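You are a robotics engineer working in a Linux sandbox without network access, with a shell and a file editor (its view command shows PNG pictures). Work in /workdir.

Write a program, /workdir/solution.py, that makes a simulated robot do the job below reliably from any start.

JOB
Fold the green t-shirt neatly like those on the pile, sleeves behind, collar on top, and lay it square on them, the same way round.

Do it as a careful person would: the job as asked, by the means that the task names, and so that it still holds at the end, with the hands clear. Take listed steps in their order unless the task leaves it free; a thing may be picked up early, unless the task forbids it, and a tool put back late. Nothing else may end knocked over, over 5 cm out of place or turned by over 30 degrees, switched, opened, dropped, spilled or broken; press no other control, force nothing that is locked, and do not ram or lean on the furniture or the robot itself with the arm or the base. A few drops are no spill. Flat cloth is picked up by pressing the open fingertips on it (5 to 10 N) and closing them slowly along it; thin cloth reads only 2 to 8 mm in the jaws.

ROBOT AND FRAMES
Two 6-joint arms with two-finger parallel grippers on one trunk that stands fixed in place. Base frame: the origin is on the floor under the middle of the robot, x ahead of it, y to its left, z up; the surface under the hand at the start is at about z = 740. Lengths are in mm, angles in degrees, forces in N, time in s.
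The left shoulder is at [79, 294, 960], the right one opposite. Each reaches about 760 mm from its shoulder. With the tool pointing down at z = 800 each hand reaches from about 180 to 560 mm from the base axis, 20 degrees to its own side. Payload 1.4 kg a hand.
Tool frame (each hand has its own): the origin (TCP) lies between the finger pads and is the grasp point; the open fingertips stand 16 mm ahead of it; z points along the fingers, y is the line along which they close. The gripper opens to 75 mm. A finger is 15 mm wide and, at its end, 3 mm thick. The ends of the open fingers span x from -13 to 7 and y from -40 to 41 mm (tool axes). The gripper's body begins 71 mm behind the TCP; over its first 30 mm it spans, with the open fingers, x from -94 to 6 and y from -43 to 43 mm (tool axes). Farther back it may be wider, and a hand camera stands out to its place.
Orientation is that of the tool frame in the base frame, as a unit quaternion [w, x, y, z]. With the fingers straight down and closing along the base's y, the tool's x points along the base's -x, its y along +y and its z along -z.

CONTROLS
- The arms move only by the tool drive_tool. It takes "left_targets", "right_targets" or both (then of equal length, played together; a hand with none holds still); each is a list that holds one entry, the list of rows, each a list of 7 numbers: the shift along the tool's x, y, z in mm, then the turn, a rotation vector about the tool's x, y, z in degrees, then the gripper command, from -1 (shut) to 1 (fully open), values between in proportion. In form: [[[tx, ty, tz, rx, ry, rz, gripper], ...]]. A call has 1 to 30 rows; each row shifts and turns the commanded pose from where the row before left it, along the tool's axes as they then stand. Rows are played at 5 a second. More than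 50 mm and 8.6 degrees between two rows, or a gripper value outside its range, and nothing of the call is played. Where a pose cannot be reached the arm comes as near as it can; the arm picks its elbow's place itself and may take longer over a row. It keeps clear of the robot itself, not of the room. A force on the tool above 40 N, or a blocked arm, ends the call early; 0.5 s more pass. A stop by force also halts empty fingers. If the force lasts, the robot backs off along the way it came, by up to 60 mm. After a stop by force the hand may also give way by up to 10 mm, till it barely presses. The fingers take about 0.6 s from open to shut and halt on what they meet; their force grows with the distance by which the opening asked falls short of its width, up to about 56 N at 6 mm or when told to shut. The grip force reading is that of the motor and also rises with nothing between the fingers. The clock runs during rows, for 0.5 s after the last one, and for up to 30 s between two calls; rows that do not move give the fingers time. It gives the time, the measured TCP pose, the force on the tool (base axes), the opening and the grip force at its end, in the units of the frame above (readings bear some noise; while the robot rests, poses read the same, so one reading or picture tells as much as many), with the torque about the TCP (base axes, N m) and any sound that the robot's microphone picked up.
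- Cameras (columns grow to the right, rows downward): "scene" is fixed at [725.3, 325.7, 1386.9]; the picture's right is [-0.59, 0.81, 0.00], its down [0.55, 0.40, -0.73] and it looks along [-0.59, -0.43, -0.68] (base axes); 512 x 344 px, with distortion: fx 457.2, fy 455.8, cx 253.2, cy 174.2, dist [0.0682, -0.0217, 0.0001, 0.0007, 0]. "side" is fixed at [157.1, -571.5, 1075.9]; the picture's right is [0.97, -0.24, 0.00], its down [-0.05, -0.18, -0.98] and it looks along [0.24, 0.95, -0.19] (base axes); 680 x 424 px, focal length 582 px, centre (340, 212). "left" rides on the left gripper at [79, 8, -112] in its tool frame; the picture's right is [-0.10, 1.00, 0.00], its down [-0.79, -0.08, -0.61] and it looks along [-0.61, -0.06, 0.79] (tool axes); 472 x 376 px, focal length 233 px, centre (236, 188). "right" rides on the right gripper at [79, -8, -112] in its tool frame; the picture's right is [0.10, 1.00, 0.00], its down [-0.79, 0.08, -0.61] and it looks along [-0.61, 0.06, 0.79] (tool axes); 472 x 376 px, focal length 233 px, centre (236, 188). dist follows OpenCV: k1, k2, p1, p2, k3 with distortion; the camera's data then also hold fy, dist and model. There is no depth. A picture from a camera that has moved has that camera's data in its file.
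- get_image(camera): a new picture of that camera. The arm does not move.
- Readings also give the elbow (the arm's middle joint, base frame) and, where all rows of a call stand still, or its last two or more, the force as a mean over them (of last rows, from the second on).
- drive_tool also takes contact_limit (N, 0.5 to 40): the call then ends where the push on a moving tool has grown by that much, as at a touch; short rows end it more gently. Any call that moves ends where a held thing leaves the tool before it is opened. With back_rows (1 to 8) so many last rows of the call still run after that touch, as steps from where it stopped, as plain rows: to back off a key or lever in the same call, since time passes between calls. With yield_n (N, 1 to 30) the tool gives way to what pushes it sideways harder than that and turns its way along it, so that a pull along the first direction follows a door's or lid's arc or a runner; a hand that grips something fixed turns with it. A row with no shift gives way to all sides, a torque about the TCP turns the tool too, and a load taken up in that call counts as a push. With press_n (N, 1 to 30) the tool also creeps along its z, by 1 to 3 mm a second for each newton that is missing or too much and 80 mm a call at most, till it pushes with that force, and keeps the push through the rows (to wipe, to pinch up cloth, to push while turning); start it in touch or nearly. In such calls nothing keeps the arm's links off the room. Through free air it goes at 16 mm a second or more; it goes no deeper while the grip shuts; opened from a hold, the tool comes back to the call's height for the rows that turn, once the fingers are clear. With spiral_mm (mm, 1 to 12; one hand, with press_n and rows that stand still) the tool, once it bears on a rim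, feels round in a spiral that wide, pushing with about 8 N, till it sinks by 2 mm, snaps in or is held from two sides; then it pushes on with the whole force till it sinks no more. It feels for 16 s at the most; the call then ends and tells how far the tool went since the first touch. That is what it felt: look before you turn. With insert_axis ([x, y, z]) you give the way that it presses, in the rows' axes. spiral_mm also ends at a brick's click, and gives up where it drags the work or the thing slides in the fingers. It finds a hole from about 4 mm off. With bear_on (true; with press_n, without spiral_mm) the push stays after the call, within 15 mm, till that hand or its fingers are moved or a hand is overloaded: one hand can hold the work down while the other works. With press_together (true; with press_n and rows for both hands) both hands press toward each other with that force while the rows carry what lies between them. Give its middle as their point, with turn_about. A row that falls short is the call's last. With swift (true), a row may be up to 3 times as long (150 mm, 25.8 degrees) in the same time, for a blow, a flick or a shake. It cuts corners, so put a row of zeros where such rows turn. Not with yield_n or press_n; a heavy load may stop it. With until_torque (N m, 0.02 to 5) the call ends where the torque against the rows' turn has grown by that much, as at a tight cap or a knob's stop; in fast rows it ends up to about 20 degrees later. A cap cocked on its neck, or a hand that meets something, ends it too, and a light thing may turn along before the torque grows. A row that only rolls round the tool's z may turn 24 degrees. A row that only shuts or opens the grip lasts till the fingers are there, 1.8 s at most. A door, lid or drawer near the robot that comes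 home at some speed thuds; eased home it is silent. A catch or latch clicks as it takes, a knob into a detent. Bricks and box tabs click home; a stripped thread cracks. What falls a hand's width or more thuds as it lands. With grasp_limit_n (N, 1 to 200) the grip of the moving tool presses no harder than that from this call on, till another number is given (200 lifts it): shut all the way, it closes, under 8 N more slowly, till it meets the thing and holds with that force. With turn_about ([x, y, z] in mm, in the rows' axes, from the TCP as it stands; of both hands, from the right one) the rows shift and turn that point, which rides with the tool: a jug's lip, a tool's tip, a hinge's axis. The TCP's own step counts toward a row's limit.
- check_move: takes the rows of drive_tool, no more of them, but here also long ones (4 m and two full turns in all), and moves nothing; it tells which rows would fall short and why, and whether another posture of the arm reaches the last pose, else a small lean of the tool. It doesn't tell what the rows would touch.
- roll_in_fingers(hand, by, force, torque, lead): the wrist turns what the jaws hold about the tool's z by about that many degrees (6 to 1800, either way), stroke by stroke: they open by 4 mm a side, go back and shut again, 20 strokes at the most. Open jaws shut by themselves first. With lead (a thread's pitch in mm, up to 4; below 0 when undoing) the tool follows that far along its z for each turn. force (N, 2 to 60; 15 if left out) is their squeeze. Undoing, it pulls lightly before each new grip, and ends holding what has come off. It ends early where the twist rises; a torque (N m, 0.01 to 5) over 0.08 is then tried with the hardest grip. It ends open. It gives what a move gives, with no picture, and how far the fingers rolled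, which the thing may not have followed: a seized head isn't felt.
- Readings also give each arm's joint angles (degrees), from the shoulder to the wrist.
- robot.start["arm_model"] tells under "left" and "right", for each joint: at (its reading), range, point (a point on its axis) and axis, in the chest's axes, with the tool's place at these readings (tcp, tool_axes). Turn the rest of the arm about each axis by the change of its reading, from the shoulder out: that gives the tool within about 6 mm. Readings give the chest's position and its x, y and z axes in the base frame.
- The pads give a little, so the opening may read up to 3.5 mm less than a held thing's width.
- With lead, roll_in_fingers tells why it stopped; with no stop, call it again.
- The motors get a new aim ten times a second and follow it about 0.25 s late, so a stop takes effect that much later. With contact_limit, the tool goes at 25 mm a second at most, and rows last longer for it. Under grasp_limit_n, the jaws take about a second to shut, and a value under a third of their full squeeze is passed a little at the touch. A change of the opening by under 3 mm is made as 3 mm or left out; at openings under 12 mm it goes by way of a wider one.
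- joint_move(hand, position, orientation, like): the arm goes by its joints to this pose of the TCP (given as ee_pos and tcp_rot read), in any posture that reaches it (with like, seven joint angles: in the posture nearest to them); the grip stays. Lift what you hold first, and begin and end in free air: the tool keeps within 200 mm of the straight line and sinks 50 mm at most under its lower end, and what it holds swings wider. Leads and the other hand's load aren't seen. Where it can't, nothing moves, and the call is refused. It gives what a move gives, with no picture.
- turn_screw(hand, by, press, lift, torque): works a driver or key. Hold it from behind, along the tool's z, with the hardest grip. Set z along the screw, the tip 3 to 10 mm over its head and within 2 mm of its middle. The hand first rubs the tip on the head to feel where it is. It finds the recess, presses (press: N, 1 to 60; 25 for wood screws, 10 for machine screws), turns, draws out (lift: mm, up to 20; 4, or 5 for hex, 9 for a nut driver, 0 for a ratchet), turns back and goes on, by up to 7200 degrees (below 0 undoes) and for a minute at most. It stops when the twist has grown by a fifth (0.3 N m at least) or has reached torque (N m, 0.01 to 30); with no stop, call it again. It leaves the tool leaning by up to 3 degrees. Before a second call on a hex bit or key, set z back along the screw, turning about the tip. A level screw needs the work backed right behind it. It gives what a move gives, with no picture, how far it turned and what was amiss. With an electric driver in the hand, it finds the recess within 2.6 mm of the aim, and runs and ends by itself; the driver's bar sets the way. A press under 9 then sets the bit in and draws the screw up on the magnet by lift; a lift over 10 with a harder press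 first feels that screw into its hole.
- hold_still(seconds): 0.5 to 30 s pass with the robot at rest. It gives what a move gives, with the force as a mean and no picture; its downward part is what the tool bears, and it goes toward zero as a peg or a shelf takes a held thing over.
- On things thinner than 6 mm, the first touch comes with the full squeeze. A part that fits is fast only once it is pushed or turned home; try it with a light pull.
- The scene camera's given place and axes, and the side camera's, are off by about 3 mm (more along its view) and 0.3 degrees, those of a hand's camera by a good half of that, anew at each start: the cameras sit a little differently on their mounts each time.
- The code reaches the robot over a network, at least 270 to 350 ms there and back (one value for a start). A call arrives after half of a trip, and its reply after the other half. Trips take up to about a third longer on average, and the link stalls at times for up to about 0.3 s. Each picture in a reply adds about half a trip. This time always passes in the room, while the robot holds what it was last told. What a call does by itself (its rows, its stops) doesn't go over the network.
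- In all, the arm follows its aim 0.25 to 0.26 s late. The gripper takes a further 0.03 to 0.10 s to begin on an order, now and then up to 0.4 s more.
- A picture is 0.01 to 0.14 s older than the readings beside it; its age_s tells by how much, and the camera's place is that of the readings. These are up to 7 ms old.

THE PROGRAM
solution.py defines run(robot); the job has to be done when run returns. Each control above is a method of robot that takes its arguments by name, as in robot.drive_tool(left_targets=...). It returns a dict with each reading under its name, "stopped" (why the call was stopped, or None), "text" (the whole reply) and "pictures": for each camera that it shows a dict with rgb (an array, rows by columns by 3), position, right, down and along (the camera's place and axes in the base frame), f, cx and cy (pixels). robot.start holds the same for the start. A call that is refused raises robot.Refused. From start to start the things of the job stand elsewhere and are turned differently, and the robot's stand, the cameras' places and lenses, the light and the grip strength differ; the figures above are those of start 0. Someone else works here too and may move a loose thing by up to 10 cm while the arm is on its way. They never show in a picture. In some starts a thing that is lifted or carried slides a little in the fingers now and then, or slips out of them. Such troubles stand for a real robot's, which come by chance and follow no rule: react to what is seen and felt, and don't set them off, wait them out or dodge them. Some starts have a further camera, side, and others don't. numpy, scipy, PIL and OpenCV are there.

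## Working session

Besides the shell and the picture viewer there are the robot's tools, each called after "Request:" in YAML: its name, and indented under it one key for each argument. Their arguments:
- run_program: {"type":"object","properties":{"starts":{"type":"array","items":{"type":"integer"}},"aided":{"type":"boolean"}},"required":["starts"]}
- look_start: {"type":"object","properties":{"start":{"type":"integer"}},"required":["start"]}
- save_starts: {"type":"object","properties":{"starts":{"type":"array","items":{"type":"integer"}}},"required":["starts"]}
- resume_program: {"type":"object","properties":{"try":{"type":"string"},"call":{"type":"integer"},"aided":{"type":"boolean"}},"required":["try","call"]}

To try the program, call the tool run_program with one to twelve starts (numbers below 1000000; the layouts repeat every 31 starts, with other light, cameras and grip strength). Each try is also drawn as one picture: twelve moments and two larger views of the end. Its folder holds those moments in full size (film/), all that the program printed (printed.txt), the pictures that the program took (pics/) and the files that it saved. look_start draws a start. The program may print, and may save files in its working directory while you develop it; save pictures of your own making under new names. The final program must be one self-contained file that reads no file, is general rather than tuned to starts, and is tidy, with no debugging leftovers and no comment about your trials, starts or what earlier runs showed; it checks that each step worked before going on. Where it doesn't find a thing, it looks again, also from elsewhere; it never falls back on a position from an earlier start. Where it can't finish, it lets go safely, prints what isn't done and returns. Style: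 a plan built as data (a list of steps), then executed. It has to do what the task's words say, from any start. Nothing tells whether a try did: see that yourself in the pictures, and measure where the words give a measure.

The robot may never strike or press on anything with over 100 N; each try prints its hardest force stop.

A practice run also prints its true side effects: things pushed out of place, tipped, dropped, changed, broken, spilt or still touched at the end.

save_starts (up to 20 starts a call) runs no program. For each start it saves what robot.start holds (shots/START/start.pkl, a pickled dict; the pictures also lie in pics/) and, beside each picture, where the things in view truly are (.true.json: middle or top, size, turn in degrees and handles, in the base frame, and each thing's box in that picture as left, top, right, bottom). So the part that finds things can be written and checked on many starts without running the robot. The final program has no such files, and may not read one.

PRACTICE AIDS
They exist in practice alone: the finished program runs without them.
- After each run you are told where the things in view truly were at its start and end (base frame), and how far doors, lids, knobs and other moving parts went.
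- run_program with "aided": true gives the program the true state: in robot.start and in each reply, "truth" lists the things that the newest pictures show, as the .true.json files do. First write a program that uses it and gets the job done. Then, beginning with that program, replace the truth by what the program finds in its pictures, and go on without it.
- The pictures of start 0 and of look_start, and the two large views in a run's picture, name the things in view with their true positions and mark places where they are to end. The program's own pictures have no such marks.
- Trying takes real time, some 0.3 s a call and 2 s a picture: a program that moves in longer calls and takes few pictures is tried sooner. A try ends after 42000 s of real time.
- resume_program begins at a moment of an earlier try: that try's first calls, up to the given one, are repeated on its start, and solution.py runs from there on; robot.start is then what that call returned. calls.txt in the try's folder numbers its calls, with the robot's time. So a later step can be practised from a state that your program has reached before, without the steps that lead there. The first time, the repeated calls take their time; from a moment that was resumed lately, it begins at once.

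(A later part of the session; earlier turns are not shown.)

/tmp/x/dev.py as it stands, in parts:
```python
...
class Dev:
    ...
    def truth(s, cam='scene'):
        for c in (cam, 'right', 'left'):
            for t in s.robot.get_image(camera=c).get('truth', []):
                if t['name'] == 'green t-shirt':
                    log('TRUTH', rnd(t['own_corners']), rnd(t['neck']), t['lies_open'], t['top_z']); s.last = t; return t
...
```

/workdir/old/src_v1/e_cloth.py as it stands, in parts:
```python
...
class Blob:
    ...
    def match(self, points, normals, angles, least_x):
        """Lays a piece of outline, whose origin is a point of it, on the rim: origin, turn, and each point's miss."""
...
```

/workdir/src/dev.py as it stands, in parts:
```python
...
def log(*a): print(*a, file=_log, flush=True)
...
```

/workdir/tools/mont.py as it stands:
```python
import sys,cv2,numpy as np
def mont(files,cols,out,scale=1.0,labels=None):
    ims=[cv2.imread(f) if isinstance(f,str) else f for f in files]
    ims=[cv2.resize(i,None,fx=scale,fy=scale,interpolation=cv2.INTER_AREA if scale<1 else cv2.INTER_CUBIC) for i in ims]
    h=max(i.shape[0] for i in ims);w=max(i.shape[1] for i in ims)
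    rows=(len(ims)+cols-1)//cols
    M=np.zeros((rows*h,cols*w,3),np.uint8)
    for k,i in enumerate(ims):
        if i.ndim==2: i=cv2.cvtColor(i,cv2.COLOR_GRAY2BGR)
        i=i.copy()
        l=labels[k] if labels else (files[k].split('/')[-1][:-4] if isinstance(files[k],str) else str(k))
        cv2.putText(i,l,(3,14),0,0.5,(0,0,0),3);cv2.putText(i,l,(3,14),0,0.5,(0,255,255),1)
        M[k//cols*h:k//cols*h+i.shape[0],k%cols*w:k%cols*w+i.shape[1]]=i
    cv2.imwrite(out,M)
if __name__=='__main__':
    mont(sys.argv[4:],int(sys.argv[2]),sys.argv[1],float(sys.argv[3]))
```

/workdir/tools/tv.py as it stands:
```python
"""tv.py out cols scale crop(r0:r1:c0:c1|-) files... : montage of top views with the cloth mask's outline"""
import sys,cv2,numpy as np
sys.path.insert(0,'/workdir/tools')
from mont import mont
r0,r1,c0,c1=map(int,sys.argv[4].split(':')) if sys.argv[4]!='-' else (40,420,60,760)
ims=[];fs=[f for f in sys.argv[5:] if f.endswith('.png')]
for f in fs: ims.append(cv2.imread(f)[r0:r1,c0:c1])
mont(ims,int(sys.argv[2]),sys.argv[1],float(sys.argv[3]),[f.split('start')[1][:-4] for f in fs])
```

View /workdir/runs/036_start541/film.png

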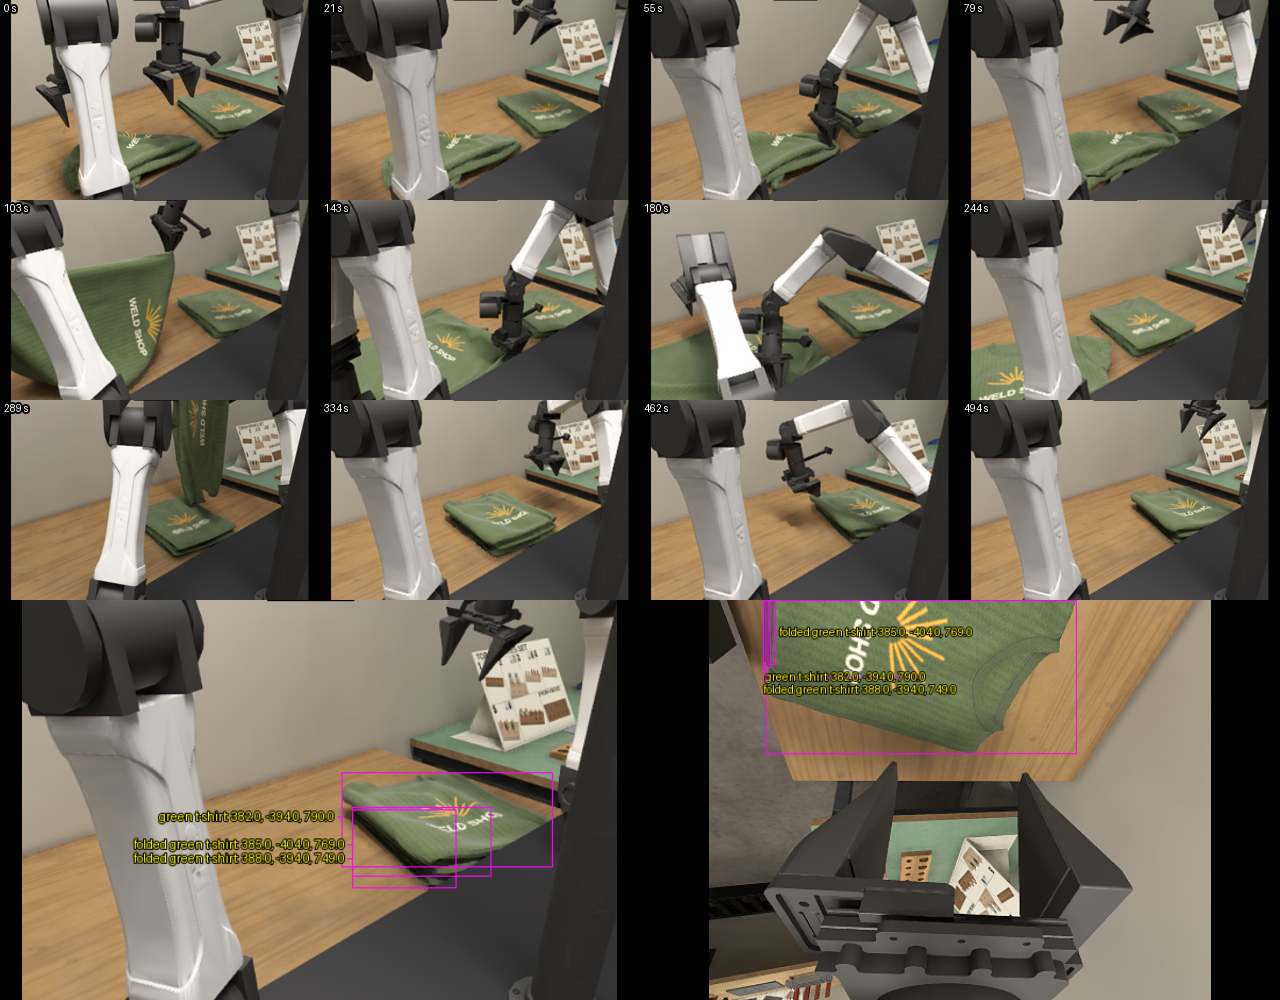

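```bash
cd /workdir; tail -4 runs/036_start541/truth.txt | cut -c1-600; cat > tools/tr.py <<'E'
import sys,ast,numpy as np,glob
def load(d): return [ast.literal_eval(l) for l in open(d+'/truth.txt')]
def rot(a): c,s=np.cos(np.radians(a)),np.sin(np.radians(a)); return np.array([[c,-s],[s,c]])
if __name__=='__main__':
  for d in sys.argv[1:]:
    T=load(d); cur={}; last=None; print('==',d)
    def show(tag):
        lo,hi,sh=[next((v for k,v in cur.items() if k.endswith(e)),None) for e in ('37','38','shirt')]
        h=hi['yaw'] if 'yaw' in hi else hi.get('turn')
        print(tag,'lo',lo['centre'][:2],lo.get('turn'),'hi',hi['centre'][:2],hi.get('turn'),'shirt',{k:v for k,v in sh.items() if k!='name'})
    print(set(t[2] for t in T))
E
python3 tools/tr.py runs/036_start541
```

```text
(311, 'return_pile', 'folded green t-shirt37', {'name': 'folded green t-shirt', 'centre': [390.0, -388.0, 749.0], 'size': [286.0, 372.0, 20.0], 'yaw': -110.0, 'tilt': 0, 'foot_top_z': [736.0, 762.0]})
(333, 'return_pile', 'green t-shirt', {'name': 'green t-shirt', 'centre': [382.0, -394.0, 790.0], 'corners': [[495.0, -578.0, 789.0], [582.0, -306.0, 791.0], [276.0, -217.0, 794.0], [183.0, -479.0, 805.0]], 'top_z': 816.0, 'own_corners': [[554.0, -378.0, 781.0], [491.0, -476.0, 781.0], [427.0, -365.0, 784.0], [441.0, -421.0, 787.0]], 'lies_open': 0.3, 'neck': [555.0, -447.0, 781.0]})
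(333, 'return_pile', 'folded green t-shirt38', {'name': 'folded green t-shirt', 'centre': [385.0, -404.0, 769.0], 'size': [286.0, 372.0, 20.0], 'yaw': -107.0, 'tilt': 0, 'foot_top_z': [760.0, 779.0]})
(333, 'return_pile', 'folded green t-shirt37', {'name': 'folded green t-shirt', 'centre': [388.0, -394.0, 749.0], 'size': [286.0, 372.0, 20.0], 'yaw': -109.0, 'tilt': 0, 'foot_top_z': [736.0, 762.0]})
== runs/036_start541
{'folded green t-shirt38', 'folded green t-shirt37', 'green t-shirt'}
```

```bash
cd /workdir; cat > tools/tr.py <<'E'
import sys,ast,numpy as np,glob
np.set_printoptions(linewidth=220,suppress=True)
def load(d): return [ast.literal_eval(l) for l in open(d+'/truth.txt')]
def rot(a): c,s=np.cos(np.radians(a)),np.sin(np.radians(a)); return np.array([[c,-s],[s,c]])
def rel(cur,tag):
    lo,hi,sh=cur['folded green t-shirt37'],cur['folded green t-shirt38'],cur['green t-shirt']
    h=hi['yaw']+90; L=lambda p:np.round((np.array(p)[...,:2]-hi['centre'][:2])@rot(h)).astype(int)
    c=L(sh['corners']); c=c[np.argsort(np.arctan2(c[:,1],c[:,0]))]   # back-right, front-right, front-left, back-left
    e=np.linalg.norm(c-np.roll(c,-1,0),axis=1)
    print(f"{tag:5s} hi {hi['centre'][:2]} {h:.0f} lo{L(lo['centre']).tolist()}{lo['yaw']-hi['yaw']:+.0f} | box{c.tolist()} {e[0]:.0f}x{e[1]:.0f} rot{np.degrees(np.arctan2(*(c[1]-c[0])[::-1])):.0f} top{sh['top_z']:.0f} neck{L(sh['neck']).tolist()} hem{L(sh['own_corners'][:2]).tolist()} slv{L(sh['own_corners'][2:]).tolist()}")
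if __name__=='__main__':
  for d in sys.argv[1:]:
    T=load(d); cur={}; print('==',d, 'home',[(t[3]['centre'][:2],t[3]['yaw']+90) for t in T if t[2].endswith('38')][0])
    for i,t in enumerate(T):
        cur[t[2]]=t[3]
        if t[1] in('fold_sides','return_pile','let_go') and (i+1==len(T) or T[i+1][0]>t[0]+12 or T[i+1][1]!=t[1]) and cur['green t-shirt']['centre'][2]>775 and cur['green t-shirt']['top_z']<860: rel(cur,'c%d'%t[0])
E
python3 tools/tr.py runs/036_start{541,543,546,550,551,553,554}
```

```text
== runs/036_start541 home ([405.0, -431.0], -16.0)
c212  hi [452.0, -222.0] -6 lo[5, 0]-3 | box[[-166, -134], [154, -135], [161, 153], [-160, 147]] 320x288 rot-0 top817 neck[174, 9] hem[[155, 78], [122, -38]] slv[[30, 51], [58, 0]]
c245  hi [448.0, -246.0] -9 lo[4, 3]-3 | box[[-166, -134], [154, -135], [160, 149], [-158, 149]] 320x284 rot-0 top816 neck[174, 7] hem[[155, 73], [121, -40]] slv[[30, 50], [58, -1]]
c267  hi [440.0, -282.0] -12 lo[3, 6]-3 | box[[-165, -134], [155, -134], [160, 151], [-157, 149]] 320x285 rot0 top817 neck[174, 8] hem[[155, 75], [122, -39]] slv[[29, 50], [58, -1]]
c289  hi [391.0, -385.0] -16 lo[0, 9]-3 | box[[-171, -129], [156, -135], [161, 151], [-159, 148]] 327x286 rot-1 top816 neck[175, 7] hem[[155, 73], [122, -38]] slv[[29, 50], [59, -1]]
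c311  hi [387.0, -399.0] -17 lo[0, 11]-3 | box[[-172, -127], [154, -136], [161, 150], [-158, 149]] 326x286 rot-2 top816 neck[175, 6] hem[[156, 73], [122, -39]] slv[[30, 50], [59, -1]]
c333  hi [385.0, -404.0] -17 lo[0, 10]-2 | box[[-171, -131], [156, -134], [160, 151], [-159, 147]] 327x285 rot-1 top816 neck[175, 9] hem[[154, 74], [122, -38]] slv[[29, 50], [59, 0]]
== runs/036_start543 home ([452.0, -611.0], 20.0)
c187  hi [453.0, -221.0] -10 lo[4, 2]-2 | box[[-183, -125], [144, -145], [147, 168], [-170, 143]] 328x313 rot-3 top824 neck[163, -4] hem[[139, 83], [96, -79]] slv[[17, 46], [61, -4]]
c220  hi [437.0, -345.0] -5 lo[5, 1]-2 | box[[-183, -125], [145, -144], [143, 167], [-168, 144]] 329x311 rot-3 top824 neck[163, -3] hem[[138, 84], [96, -80]] slv[[17, 46], [60, -3]]
c244  hi [424.0, -499.0] 4 lo[4, 11]-2 | box[[-184, -124], [143, -145], [145, 165], [-168, 145]] 328x310 rot-4 top825 neck[162, -4] hem[[138, 83], [95, -81]] slv[[17, 46], [60, -3]]
== runs/036_start546 home ([379.0, -349.0], 2.0)
c236  hi [427.0, -178.0] -10 lo[3, 5]-3 | box[[-181, -118], [147, -129], [142, 150], [-170, 143]] 328x279 rot-2 top827 neck[158, 11] hem[[57, 0], [93, -26]] slv[[23, 52], [47, 7]]
c272  hi [353.0, -334.0] 1 lo[5, 18]+0 | box[[-181, -122], [147, -128], [138, 151], [-175, 140]] 328x279 rot-1 top827 neck[155, 12] hem[[55, 0], [92, -26]] slv[[20, 52], [45, 7]]
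c294  hi [353.0, -334.0] 1 lo[5, 18]+0 | box[[-181, -122], [147, -128], [138, 151], [-175, 140]] 328x279 rot-1 top827 neck[155, 12] hem[[55, 0], [92, -26]] slv[[20, 52], [45, 7]]
== runs/036_start550 home ([549.0, -432.0], 10.0)
c236  hi [520.0, -203.0] -17 lo[0, 11]-2 | box[[-166, -132], [142, -137], [146, 170], [-168, 152]] 308x307 rot-1 top828 neck[168, -8] hem[[150, 95], [75, -77]] slv[[16, 12], [65, 14]]
c264  hi [544.0, -332.0] 5 lo[3, 10]-2 | box[[-167, -132], [142, -138], [145, 169], [-158, 156]] 309x307 rot-1 top828 neck[168, -9] hem[[150, 94], [75, -77]] slv[[15, 12], [64, 12]]
c286  hi [542.0, -387.0] 19 lo[0, 2]-2 | box[[-167, -132], [143, -137], [141, 170], [-162, 155]] 310x307 rot-1 top828 neck[168, -6] hem[[149, 97], [74, -76]] slv[[15, 12], [65, 14]]
c308  hi [547.0, -400.0] 11 lo[2, 12]-1 | box[[-166, -132], [142, -140], [151, 162], [-161, 156]] 308x302 rot-1 top828 neck[169, -7] hem[[150, 95], [76, -77]] slv[[16, 11], [66, 13]]
c330  hi [547.0, -401.0] 11 lo[1, 11]+0 | box[[-166, -133], [143, -138], [149, 164], [-165, 153]] 309x302 rot-1 top828 neck[169, -6] hem[[149, 96], [76, -77]] slv[[16, 12], [65, 14]]
c352  hi [547.0, -401.0] 11 lo[1, 11]+0 | box[[-166, -133], [143, -139], [149, 164], [-165, 153]] 309x303 rot-1 top828 neck[169, -6] hem[[149, 96], [76, -77]] slv[[16, 12], [65, 14]]
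== runs/036_start551 home ([443.0, -401.0], -16.0)
c212  hi [485.0, -193.0] -8 lo[4, 2]-3 | box[[-178, -119], [153, -133], [134, 150], [-187, 143]] 331x284 rot-2 top828 neck[150, -4] hem[[56, 2], [116, -125]] slv[[7, 34], [21, -34]]
c245  hi [486.0, -269.0] -6 lo[4, -3]-2 | box[[-177, -121], [155, -132], [133, 152], [-187, 142]] 332x285 rot-2 top827 neck[150, -3] hem[[56, 2], [118, -124]] slv[[7, 34], [22, -34]]
c267  hi [455.0, -364.0] 0 lo[5, 2]-2 | box[[-177, -121], [154, -132], [133, 151], [-187, 142]] 331x284 rot-2 top827 neck[151, -4] hem[[56, 2], [117, -124]] slv[[7, 34], [22, -34]]
c289  hi [453.0, -381.0] -6 lo[4, -3]-2 | box[[-177, -121], [155, -132], [135, 150], [-187, 142]] 332x283 rot-2 top827 neck[151, -3] hem[[56, 2], [118, -124]] slv[[7, 34], [22, -34]]
c311  hi [453.0, -384.0] -7 lo[4, -1]-3 | box[[-179, -120], [153, -133], [136, 149], [-186, 143]] 332x283 rot-2 top827 neck[151, -5] hem[[56, 2], [116, -125]] slv[[7, 34], [21, -35]]
c333  hi [452.0, -387.0] -8 lo[4, 1]-3 | box[[-178, -119], [153, -133], [138, 149], [-185, 145]] 331x282 rot-2 top827 neck[151, -5] hem[[56, 2], [117, -125]] slv[[8, 34], [22, -33]]
== runs/036_start553 home ([469.0, -631.0], 0.0)
c211  hi [522.0, -183.0] -10 lo[3, 4]-3 | box[[-174, -118], [145, -144], [155, 160], [-159, 154]] 320x304 rot-5 top825 neck[168, -7] hem[[90, 12], [116, -111]] slv[[39, 29], [48, 0]]
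c239  hi [521.0, -221.0] -9 lo[4, 2]-2 | box[[-173, -121], [146, -143], [151, 163], [-160, 153]] 320x306 rot-4 top825 neck[168, -5] hem[[89, 13], [117, -110]] slv[[38, 29], [47, 0]]
== runs/036_start554 home ([518.0, -460.0], -12.0)
c211  hi [510.0, -204.0] -11 lo[2, 4]-2 | box[[-185, -121], [136, -149], [152, 153], [-173, 150]] 322x302 rot-5 top825 neck[162, -7] hem[[130, 60], [99, -109]] slv[[36, 19], [45, -20]]
c239  hi [549.0, -326.0] 6 lo[4, 10]-3 | box[[-186, -118], [135, -149], [152, 153], [-161, 157]] 322x302 rot-6 top825 neck[162, -7] hem[[131, 60], [98, -109]] slv[[36, 19], [44, -19]]
```

```bash
cd /workdir; cat > tools/tr2.py <<'E'
import sys,re; sys.path.insert(0,'/workdir/tools')
from tr import *
for d in sys.argv[1:]:
    T=[t for t in load(d) if t[2]=='green t-shirt']; print('==',d); call=0; step=''
    for l in open(d+'/log.txt'):
        m=re.match(r'c(\d+) ',l)
        if m: call=int(m[1])
        if l.startswith('=='): step=l[3:-1]
        if l.startswith('shirt') and step in('spread','straighten','fold_across'):
            m=re.match(r'shirt \[(-?\d+), (-?\d+)\] (\S+)',l); o=np.array([int(m[1]),int(m[2])]); h=float(m[3])
            t=[t for t in T if t[0]<=call+4][-1]
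            if t[0]==getattr(load,'l',None): continue
            load.l=t[0]; sh=t[3]; L=lambda p:np.round((np.array(p)[...,:2]-o)@rot(h)).astype(int).tolist()
            print(f"{step:12s}c{t[0]} h{h} neck{L(sh['neck'])} hem{L(sh['own_corners'][:2])} slv{L(sh['own_corners'][2:])} top{sh['top_z']:.0f} open{sh['lies_open']}", re.search(r'sides \[.*?\]',l)[0])
E
python3 tools/tr2.py runs/036_start{541,543,546,547,550,551,553,554}; python3 tools/tv.py v/t.png 4 1.3 60:400:70:450 $(for s in 541 543 546 550 551 553 554; do ls runs/036_start$s/top*_fold_across.png | tail -1; done)
```

```text
== runs/036_start541
spread      c89 h-91.5 neck[119, 20] hem[[-412, 234], [-407, -182]] slv[[87, -181], [116, 109]] top791 open0.73 sides [225.0, 215.0]
straighten  c111 h-84.7 neck[119, 20] hem[[-421, 234], [-417, -186]] slv[[88, -194], [123, 142]] top784 open0.79 sides [237.0, 234.0]
fold_across c144 h-21.2 neck[262, 2] hem[[225, 185], [194, -235]] slv[[158, -267], [135, 260]] top772 open0.51 sides [243.0, 249.0]
== runs/036_start543
spread      c65 h-92.6 neck[84, 8] hem[[-409, 176], [-410, -193]] slv[[94, -210], [102, 97]] top790 open0.71 sides [237.0, 201.0]
straighten  c87 h-85.3 neck[88, 12] hem[[-417, 228], [-415, -193]] slv[[95, -195], [106, 137]] top783 open0.76 sides [216.0, 234.0]
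fold_across c119 h-20.7 neck[241, -1] hem[[202, 222], [157, -187]] slv[[145, -268], [132, 272]] top778 open0.48 sides [228.0, 194.0]
== runs/036_start546
spread      c113 h-91.6 neck[207, -2] hem[[-411, 198], [-410, -193]] slv[[115, -251], [118, 104]] top784 open0.78 sides [230.0, 197.0]
straighten  c135 h-87.7 neck[218, 3] hem[[-420, 233], [-419, -184]] slv[[111, -212], [122, 158]] top768 open0.83 sides [209.0, 240.0]
fold_across c167 h-20.5 neck[245, -22] hem[[241, 207], [153, -183]] slv[[154, -248], [147, 261]] top784 open0.47 sides [223.0, 245.0]
== runs/036_start547
spread      c65 h-92.5 neck[63, 17] hem[[-400, 215], [-417, -204]] slv[[75, -203], [102, 105]] top797 open0.68 sides [229.0, 181.0]
straighten  c93 h-92.6 neck[64, 17] hem[[-401, 215], [-419, -206]] slv[[78, -200], [102, 105]] top797 open0.69 sides [229.0, 181.0]
straighten  c130 h-92.4 neck[64, 17] hem[[-400, 216], [-420, -211]] slv[[77, -200], [103, 104]] top796 open0.7 sides [228.0, 183.0]
== runs/036_start550
spread      c112 h-92.2 neck[190, -7] hem[[-386, 198], [-403, -168]] slv[[110, -224], [85, 133]] top793 open0.74 sides [222.0, 209.0]
straighten  c134 h-81.8 neck[210, -9] hem[[-402, 224], [-413, -177]] slv[[102, -257], [90, 142]] top786 open0.81 sides [231.0, 212.0]
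fold_across c168 h-23.1 neck[262, -26] hem[[242, 213], [183, -240]] slv[[113, -267], [153, 272]] top780 open0.5 sides [240.0, 235.0]
== runs/036_start551
spread      c88 h-92.4 neck[169, -5] hem[[-411, 201], [-413, -193]] slv[[109, -252], [107, 100]] top785 open0.75 sides [242.0, 201.0]
straighten  c110 h-88.5 neck[171, -4] hem[[-420, 234], [-420, -178]] slv[[111, -233], [106, 144]] top770 open0.8 sides [233.0, 241.0]
fold_across c142 h-22.6 neck[254, -5] hem[[231, 248], [224, -154]] slv[[162, -175], [128, 291]] top771 open0.48 sides [232.0, 248.0]
== runs/036_start553
spread      c88 h-91.1 neck[153, 1] hem[[-426, 212], [-411, -175]] slv[[93, -248], [100, 98]] top783 open0.76 sides [226.0, 201.0]
straighten  c110 h-85.4 neck[162, 4] hem[[-430, 229], [-422, -172]] slv[[90, -208], [116, 157]] top774 open0.8 sides [205.0, 242.0]
fold_across c142 h-20.9 neck[243, 4] hem[[213, 235], [195, -133]] slv[[129, -238], [115, 244]] top779 open0.47 sides [217.0, 159.0]
== runs/036_start554
spread      c88 h-94.5 neck[173, 3] hem[[-391, 181], [-394, -165]] slv[[110, -220], [120, 105]] top785 open0.73 sides [238.0, 202.0]
straighten  c110 h-86.5 neck[186, -1] hem[[-399, 227], [-406, -174]] slv[[111, -217], [129, 126]] top776 open0.79 sides [227.0, 223.0]
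fold_across c143 h-21.7 neck[253, -20] hem[[238, 213], [202, -204]] slv[[162, -278], [150, 270]] top775 open0.49 sides [239.0, 247.0]
```

View /workdir/v/t.png

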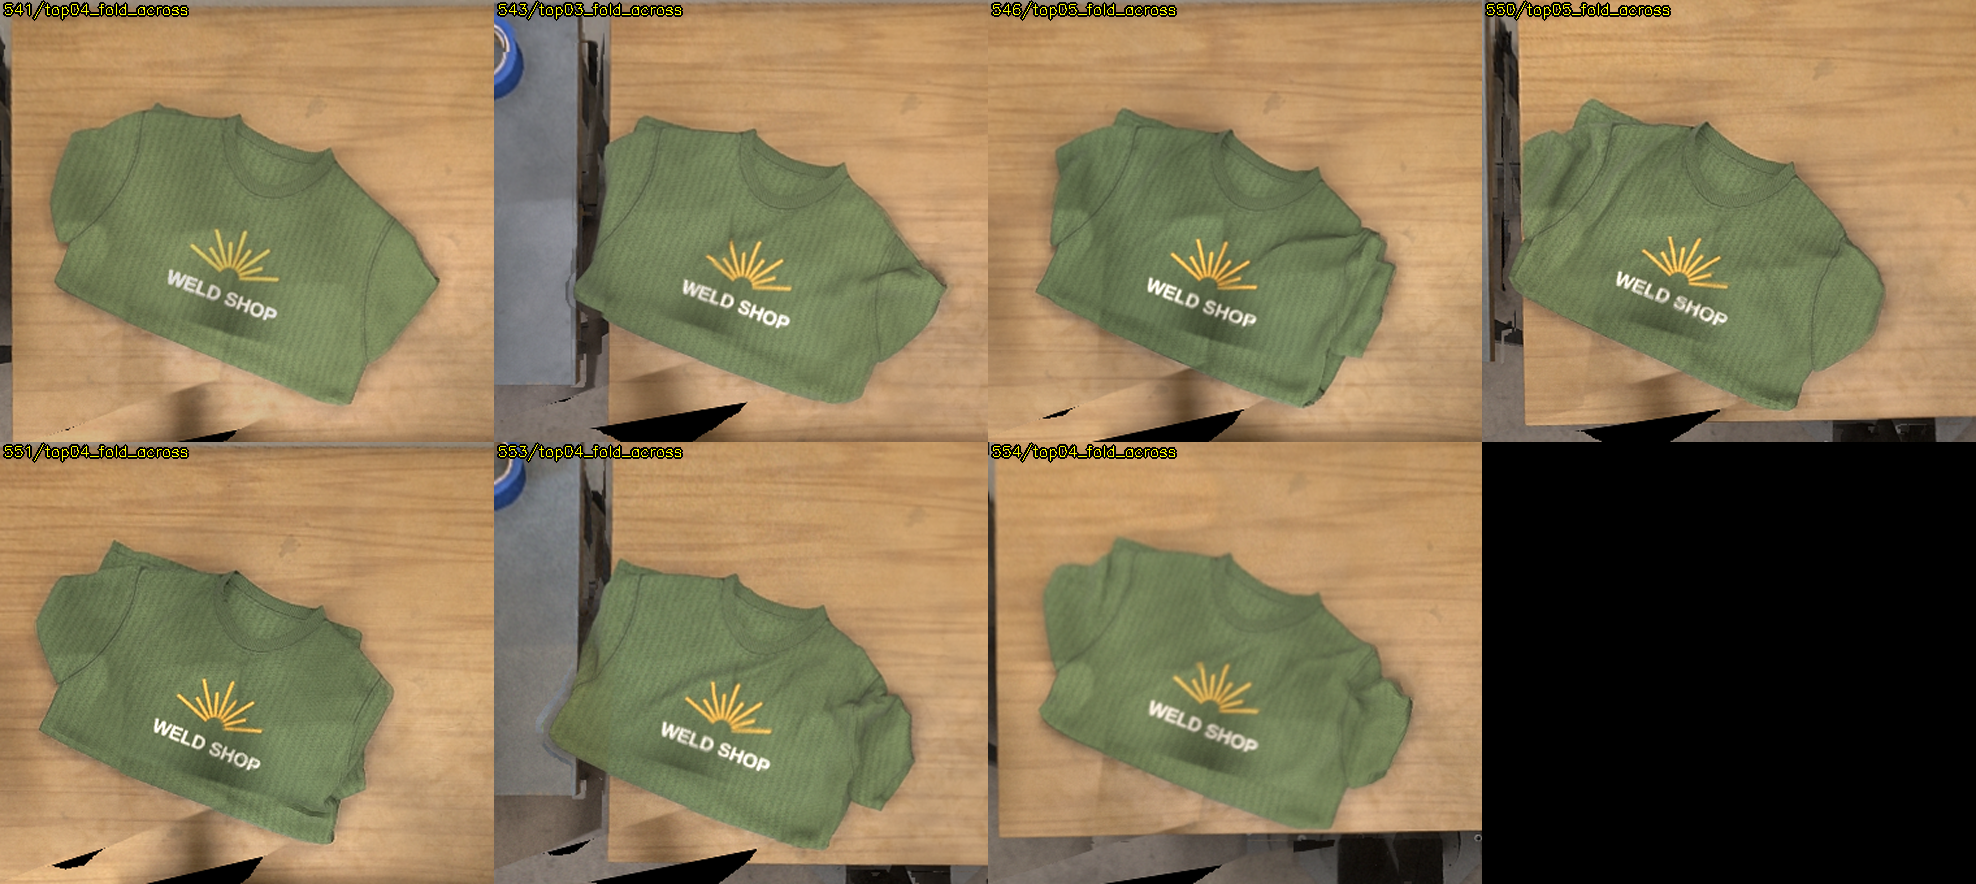

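```bash
cd /workdir; python3 tools/tv.py v/t.png 4 1.2 90:400:110:510 $(for s in 541 543 546 547; do ls runs/036_start$s/top*_spread.png | tail -1; done) $(for s in 541 543 546 547; do ls runs/036_start$s/top*_straighten.png | tail -1; done) $(for s in 550 551 553 554; do ls runs/036_start$s/top*_spread.png | tail -1; done)  $(for s in 550 551 553 554; do ls runs/036_start$s/top*_straighten.png | tail -1; done); sed -n '/== spread/,/== return/p' runs/036_start547/log.txt | grep -v '^c[0-9]* [0-9]*s r[0-9]* n[0-9]* *$' | cut -c1-200 | head -50
```

```text
== spread
pile [445, -499] -3 L345 W276 neck6 fill0.97
heap [[458, -150], [339, 262], [182, 105]] 117 reach 627 area 82056
c49 54s r2 n9      | r [338, 232, 863] l35 e[-1, -2, 5] F[-8, -13, -1] g60.1
c51 56s r8 n3      | r [340, 239, 780] l30 e[0, 4, 11] F[-4, -6, 1] g60.1
c52 59s r51 n11      | r [346, 244, 767] l33 e[7, 12, 22] F[3, 5, 4] g5.7
pinched [('right', [343, 242], 65, [7, 10], 5.7)]
c53 62s r68 n10      | r [543, 22, 932] l37 e[-4, 1, -15] F[1, 1, -1] g5.7
c54 64s r40 n6    LOWX 212  | l [219, 109, 864] l28 e[7, 0, 5] F[2, -2, 0] g49.0
c56 66s r24 n3    LOWX 211  | l [216, 108, 776] l29 e[5, -1, 4] F[0, 0, 2] g49.0
c57 69s r70 n11    LOWX 207  | l [211, 106, 763] l30 e[3, -3, 6] F[1, 0, 4] g6.2
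pinched [('left', [204, 108], 7, [-1, -3], 6.2)]
c58 73s r83 n12    LOWX 208  | l [414, 330, 1050] l15 e[-2, -5, -2] F[-8, -3, -6] g5.5 | r [415, -150, 1047] l25 e[1, 7, -4] F[6, 4, 4] g5.7
c59 74s r21 n1      | l [412, 355, 1048] l15 e[-3, -20, -3] F[-8, -7, -7] g5.7 | r [416, -176, 1050] l26 e[3, 21, -1] F[6, 7, 3] g5.9
# span 527
c60 77s r58 n12      | l [273, 350, 1278] l63 e[0, -6, -1] F[1, -2, 4] g5.6 | r [275, -165, 1277] l64 e[2, 13, -2] F[3, 0, -1] g5.6
c62 83s r70 n18      | l [687, 349, 787] l39 e[-4, -7, 1] F[-16, -2, 1] g5.6 | r [691, -164, 789] l40 e[0, 13, 4] F[-12, -1, 2] g5.6
c63 85s r35 n5      | l [687, 354, 840] l38 e[-3, -2, -15] F[-6, -1, -3] g29.5 | r [692, -173, 863] l40 e[1, 3, 8] F[-8, -1, 1] g29.5
c64 87s r9 n9      | r [293, -467, 1033] l10 e[2, -3, 0] F[4, -3, 2] g75.0
c68 92s r1 n7      | l [441, 99, 1105] l27 e[5, 3, -2] F[8, -1, 6] g75.0 | r [368, -528, 1086] l27 e[-1, -5, -4] F[2, -2, 2] g75.0
pile [444, -499] -3 L344 W276 neck5 fill0.97
shirt [528, -19] -92.5 n2 sides [229.0, 181.0] back [412.0, 403.0, 389.0] front [141.0, 146.0, 147.0, 160.0, 161.0]
CHECKPOINT 4 call 79 wall 619
== straighten
pile [444, -499] -3 L344 W276 neck5 fill0.97
shirt [528, -19] -92.5 n2 sides [229.0, 181.0] back [412.0, 403.0, 389.0] front [141.0, 146.0, 147.0, 160.0, 161.0]
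c80 108s r3 n11      | l [373, 356, 858] l1 e[0, -1, -3] F[5, 1, 1] g49.0 | r [314, -160, 861] l0 e[2, -1, 0] F[4, 2, 1] g49.0
c82 110s r5 n3      | l [376, 357, 771] l1 e[4, 0, 3] F[1, 0, 3] g49.0 | r [315, -157, 772] l0 e[3, 2, 4] F[0, 0, 2] g49.0
c83 113s r66 n11      | l [376, 359, 758] l1 e[7, 2, 9] F[1, -1, 8] g2.1 | r [308, -160, 757] l0 e[-1, 1, 6] F[-1, -2, 5] g0.0
c84 115s r38 n4      | r [309, -164, 764] l0 e[0, -3, -4] F[2, 1, -2] g48.4
c85 118s r66 n11      | r [308, -161, 757] l0 e[-1, 1, 8] F[0, 1, 8] g0.0
c86 120s r29 n4      | r [312, -162, 765] l0 e[3, -1, -3] F[2, 2, -2] g48.4
c87 123s r41 n11      | r [308, -161, 757] l0 e[-1, 1, 10] F[-3, -1, 10] g0.0
c88 124s r26 n4      | r [311, -164, 764] l0 e[1, -3, -4] F[3, 2, -5] g48.4
# straighten Again the fingers did not get hold of the cloth
c89 126s r29 n5      | l [368, 359, 814] l0 e[-2, 2, -5] F[0, 0, -2] g30.1
c90 128s r5 n3      | l [366, 361, 916] l0 e[-2, 1, -8] F[-2, -1, -2] g74.8 | r [308, -168, 868] l0 e[-2, -4, -6] F[-1, 0, -3] g75.0
c91 131s r2 n10      | l [364, 401, 1081] l14 e[3, 1, -7] F[2, 0, -1] g74.8 | r [360, -396, 1078] l13 e[1, 0, -9] F[1, 0, -3] g75.0
pile [444, -499] -3 L343 W277 neck6 fill0.98
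shirt [528, -18] -92.6 n4 sides [229.0, 181.0] back [414.0, 410.0, 399.0] front [142.0, 149.0, 149.0, 160.0, 159.0]
c117 160s r3 n11      | l [373, 358, 867] l0 e[2, -1, 6] F[-3, -2, 1] g48.7 | r [314, -159, 865] l0 e[2, 0, 4] F[0, 0, 2] g49.0
c119 162s r2 n3      | l [377, 359, 773] l0 e[6, -1, 5] F[0, 0, 2] g48.7 | r [314, -157, 772] l0 e[3, 2, 4] F[0, 0, 2] g49.0
c120 166s r34 n11      | l [372, 361, 758] l0 e[5, 1, 9] F[-1, -1, 8] g2.9 | r [308, -160, 757] l0 e[-1, 1, 6] F[-2, 0, 5] g0.0
c121 168s r21 n4      | r [309, -164, 764] l0 e[0, -3, -4] F[1, 0, -1] g48.4
c122 171s r39 n11      | r [308, -160, 757] l0 e[-1, 0, 8] F[0, 0, 8] g0.0
c123 172s r22 n4      | r [310, -164, 764] l0 e[0, -3, -4] F[2, 1, -3] g48.6
c124 175s r58 n11      | r [309, -160, 756] l0 e[-1, 0, 10] F[-1, 0, 9] g0.0
c125 177s r35 n4      | r [309, -161, 764] l0 e[-1, -1, -4] F[2, 1, -2] g48.4
# straighten Again the fingers did not get hold of the cloth
c126 179s r28 n5      | l [362, 363, 814] l0 e[-4, 3, -5] F[-2, -1, -2] g30.0
```

View /workdir/v/t.png

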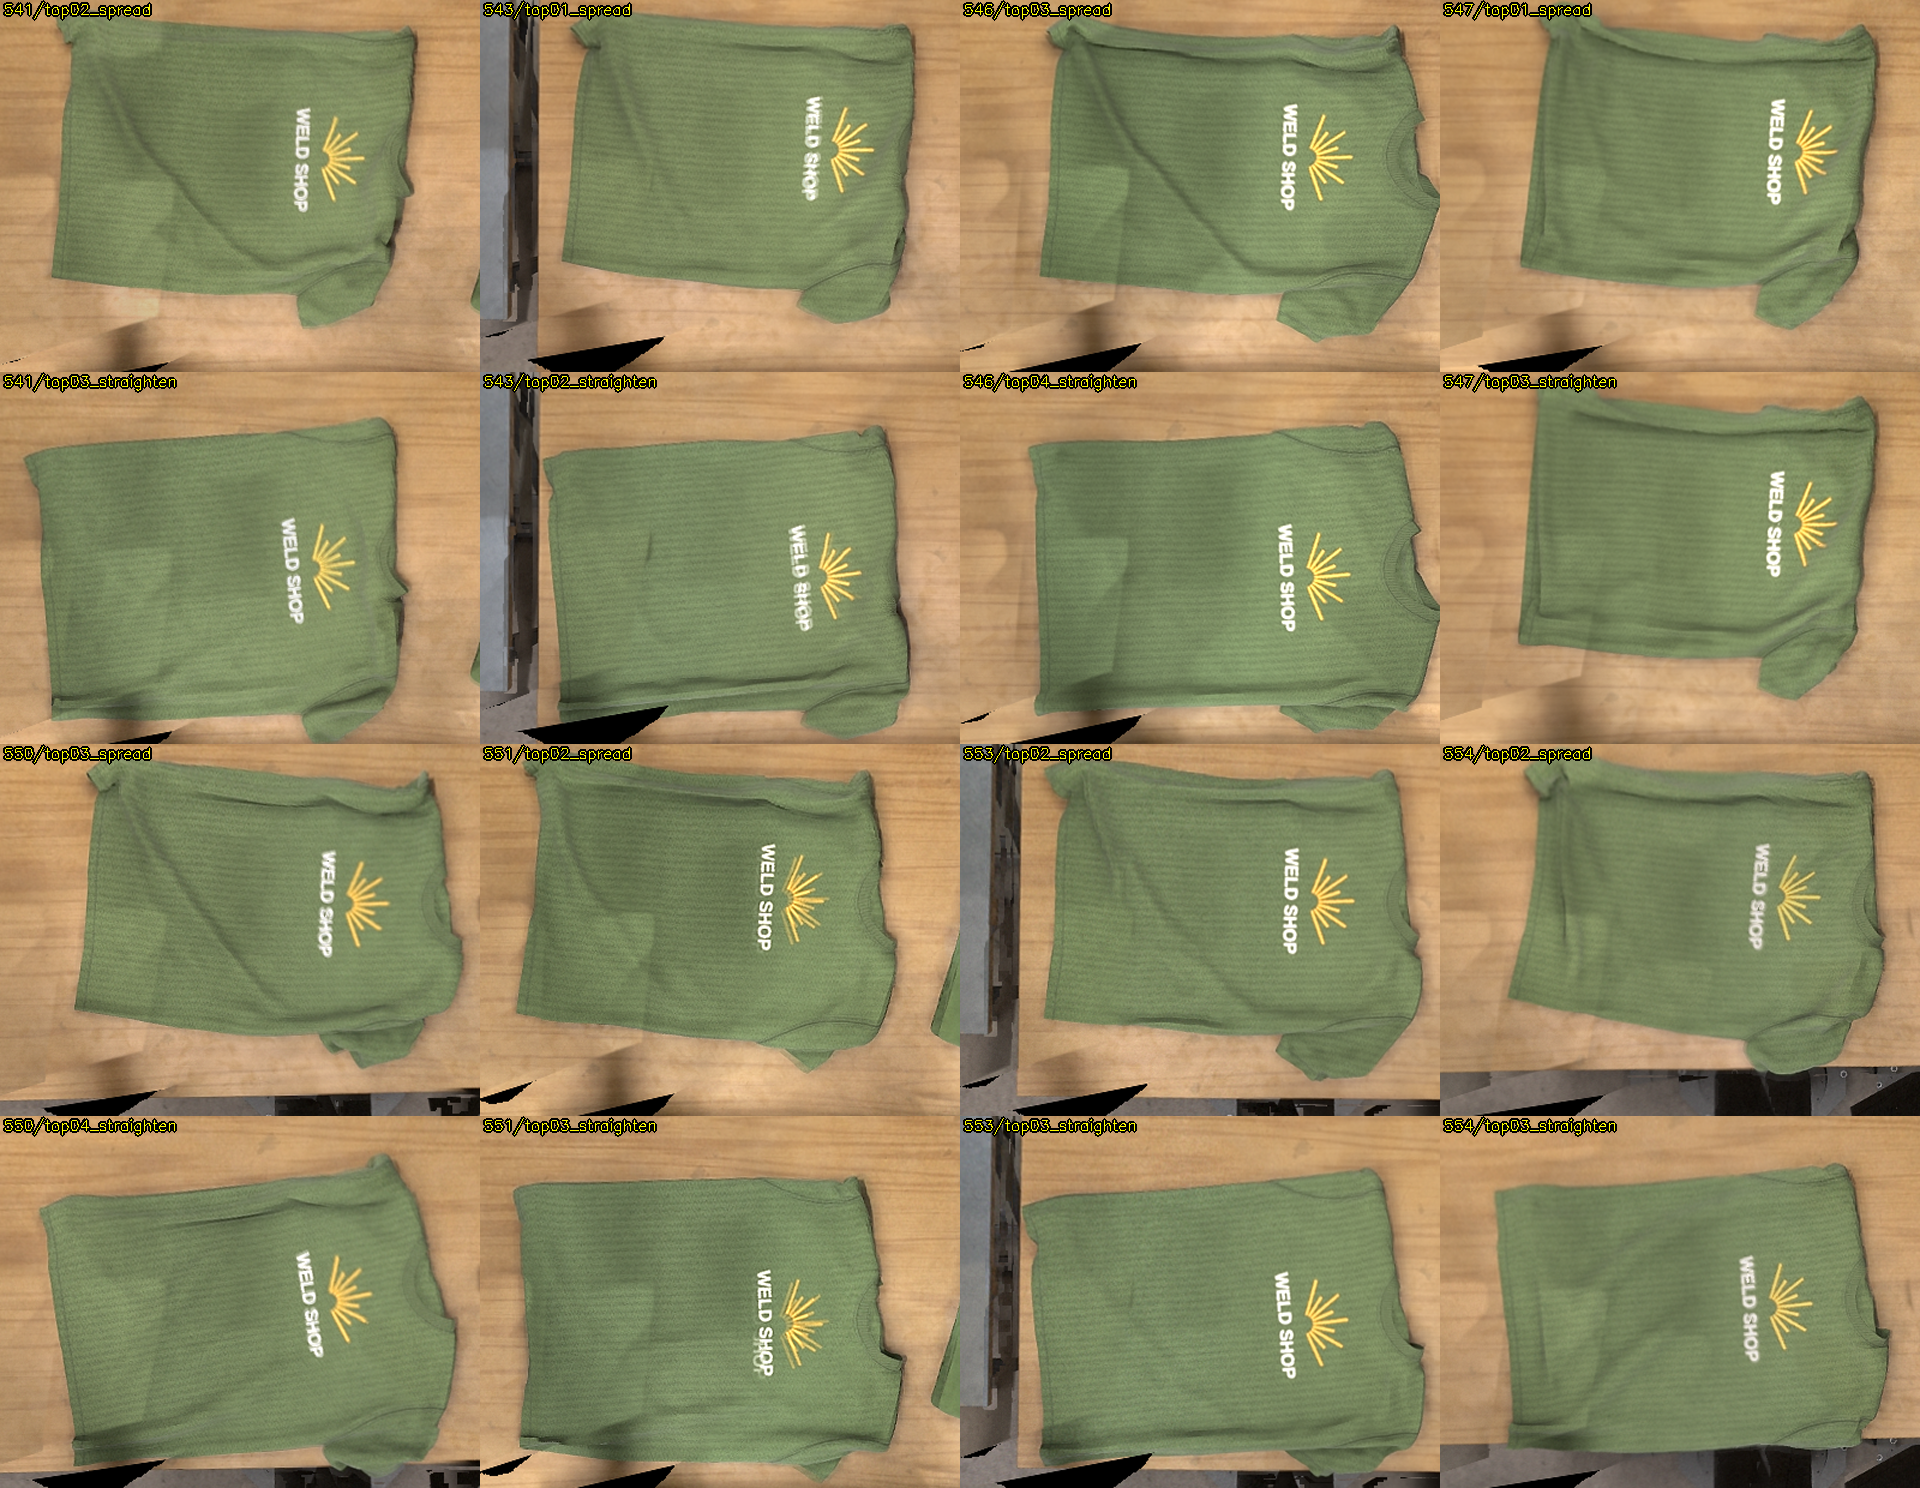

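```bash
cd /workdir; for s in 541 546 550 551 554; do echo "=========== $s"; sed -n '/== return_pile/,$p' runs/036_start$s/log.txt | grep -E "^pile|^#|r[1-9][0-9]+ " | grep -v "n4 \|n1 " | cut -c1-150; done; grep -A12 "== fetch_pile" runs/036_start5{41,46,50}/log.txt | grep -E "pile|\| r" | cut -d- -f2- | cut -c1-150
```

```text
=========== 541
pile [454, -214] -5 L371 W295 neck-2 fill0.96
c241 349s r18 n5      | l [504, -97, 762] l45 e[9, 9, 7] F[-12, 10, 3] g75.0
pile [450, -241] -9 L371 W291 neck0 fill0.97
c263 378s r18 n6      | l [475, -129, 761] l45 e[11, 8, 6] F[-12, 11, 3] g75.0
pile [443, -278] -12 L371 W291 neck2 fill0.97
c285 408s r30 n14      | r [414, -236, 759] l5 e[22, 21, 0] F[7, 6, 1] g74.9
c288 414s r14 n13      | r [294, -469, 1027] l8 e[3, -3, -4] F[1, -2, -1] g75.0
pile [394, -382] -15 L369 W295 neck-4 fill0.97
c307 438s r24 n14      | r [496, -273, 759] l19 e[5, 10, 1] F[-10, -1, 3] g75.0
pile [390, -396] -16 L368 W295 neck-3 fill0.97
c329 468s r11 n14      | r [456, -266, 759] l21 e[3, 6, 0] F[4, 3, 2] g75.0
pile [388, -401] -15 L370 W295 neck-5 fill0.97
# home [-8, 24] 4
=========== 546
pile [423, -168] -9 L370 W290 neck-1 fill0.96
c268 392s r41 n14      | l [352, -178, 774] l47 e[25, -1, 19] F[5, -1, 3] g74.8
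pile [332, -326] 2 L395 W289 neck2 fill0.96
pile [331, -326] 2 L393 W289 neck1 fill0.97
pile [332, -326] 2 L395 W289 neck1 fill0.96
pile [332, -326] 2 L395 W289 neck1 fill0.96
pile [332, -326] 2 L395 W289 neck2 fill0.96
# see_home Again the pile stands off its place
pile [332, -326] 2 L395 W290 neck2 fill0.96
# see_home Again the pile stands off its place
pile [331, -326] 2 L394 W290 neck0 fill0.96
# see_home Again the pile stands off its place
# home [-45, 19] 0
=========== 550
pile [532, -184] -14 L363 W310 neck-26 fill0.96
c260 386s r37 n10      | l [491, -166, 765] l46 e[5, 2, 10] F[-10, 10, 3] g75.0
pile [551, -315] 7 L365 W310 neck-18 fill0.95
c282 416s r34 n14      | r [437, -247, 759] l7 e[10, 15, -2] F[4, 5, 1] g75.0
pile [550, -370] 20 L366 W315 neck-14 fill0.95
c304 448s r32 n14      | r [575, -232, 764] l9 e[2, 6, 4] F[-10, -1, 1] g75.0
pile [555, -384] 11 L365 W313 neck-12 fill0.95
c326 479s r27 n14      | r [457, -254, 759] l9 e[13, 11, -1] F[5, 5, 0] g75.0
pile [555, -385] 12 L367 W313 neck-12 fill0.95
c348 511s r14 n14      | r [548, -232, 761] l21 e[0, 9, 2] F[-8, -1, 2] g75.0
pile [555, -385] 12 L366 W313 neck-12 fill0.95
# home [7, 32] 1
=========== 551
pile [464, -183] -9 L366 W293 neck-6 fill0.96
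c241 352s r28 n8      | l [489, -116, 760] l45 e[5, 9, 5] F[-14, 10, 3] g74.9
pile [465, -262] -8 L364 W292 neck2 fill0.98
c263 381s r35 n14      | r [418, -196, 761] l5 e[17, 23, 2] F[6, 7, 1] g74.9
pile [433, -359] -1 L365 W296 neck0 fill0.98
c285 411s r24 n14      | r [520, -234, 762] l8 e[3, 11, 3] F[-1, 3, 0] g74.9
pile [431, -375] -7 L365 W296 neck-1 fill0.98
c307 441s r22 n14      | r [518, -238, 761] l9 e[2, 10, 1] F[-7, 0, 1] g74.9
pile [431, -378] -8 L365 W296 neck-1 fill0.98
c329 471s r29 n14      | r [533, -244, 762] l8 e[2, 8, 2] F[-13, -2, 1] g74.9
pile [430, -380] -10 L365 W296 neck0 fill0.98
# home [2, 14] 8
=========== 554
pile [504, -191] -11 L367 W304 neck-9 fill0.95
c235 333s r33 n10      | l [510, -167, 773] l48 e[8, -2, 18] F[-10, 9, 4] g74.6
pile [545, -315] 5 L365 W301 neck-6 fill0.96
pile [545, -315] 5 L365 W301 neck-6 fill0.96
# see_home Again the pile stands off its place
pile [545, -314] 5 L367 W305 neck-6 fill0.96
# see_home Again the pile stands off its place
pile [545, -314] 5 L365 W305 neck-6 fill0.96
# see_home Again the pile stands off its place
# home [38, 131] 17
runs/036_start541/log.txt:== fetch_pile
pile [396, -425] -19 L342 W276 neck7 fill0.98
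c163 229s r1 n4      | r [392, -427, 904] l0 e[-4, -2, 7] F[-6, 2, 0] g74.9
c165 232s r1 n5      | r [397, -428, 798] l0 e[1, -3, 5] F[1, 0, 2] g74.9
c166 233s r1 n2      | r [399, -428, 793] l1 e[3, -3, 12] F[-1, -2, 6] g74.8
c167 234s r2 n2      | r [400, -428, 791] l1 e[4, -3, 22] F[-1, -1, 9] g74.9
c168 238s r5 n13      | r [448, -215, 793] l4 e[5, -27, 28] F[-3, -8, 12] g74.4
c169 239s r2 n4      | r [448, -217, 854] l4 e[0, -2, -7] F[-1, 0, -2] g74.9
c170 242s r2 n9      | r [293, -469, 1029] l8 e[2, -3, -3] F[3, -3, 3] g74.9
runs/036_start546/log.txt:== fetch_pile
pile [369, -466] -3 L347 W276 neck6 fill0.97
c186 261s r1 n5      | r [373, -464, 900] l1 e[4, 2, 6] F[6, -2, 2] g75.0
c188 264s r1 n5      | r [373, -465, 796] l0 e[4, 1, 7] F[-2, 1, 2] g75.0
c189 265s r2 n2      | r [375, -465, 793] l1 e[6, 0, 15] F[-2, 0, 7] g75.0
c190 266s r2 n2      | r [375, -466, 792] l1 e[6, -1, 26] F[-1, 2, 12] g75.0
c191 271s r7 n19      | r [430, -167, 795] l4 e[-3, -29, 30] F[-4, -8, 12] g74.3
c192 273s r2 n4      | r [430, -170, 854] l5 e[0, -3, -7] F[-1, -1, -3] g75.0
c193 275s r2 n8      | r [301, -470, 1033] l10 e[3, -2, -2] F[4, -4, 3] g75.0
runs/036_start550/log.txt:== fetch_pile
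pile [578, -542] 14 L346 W279 neck5 fill0.97
c187 271s r1 n6      | r [566, -541, 895] l32 e[-3, 4, 1] F[-12, 9, -3] g74.7
c189 274s r1 n5      | r [573, -545, 801] l30 e[3, -1, 10] F[-1, 0, 1] g74.7
c190 275s r1 n2      | r [573, -546, 796] l30 e[3, -2, 17] F[0, 0, 3] g74.7
c191 276s r2 n2      | r [574, -547, 795] l31 e[4, -3, 28] F[4, -2, 7] g74.7
c192 281s r7 n20      | r [512, -170, 793] l35 e[26, -15, 22] F[-4, -5, 4] g74.4
c193 283s r2 n4      | r [511, -173, 856] l35 e[-1, -3, -8] F[-1, -1, -3] g74.7
c194 285s r2 n8      | r [307, -476, 1031] l10 e[1, -1, -6] F[0, 1, -3] g74.7
```

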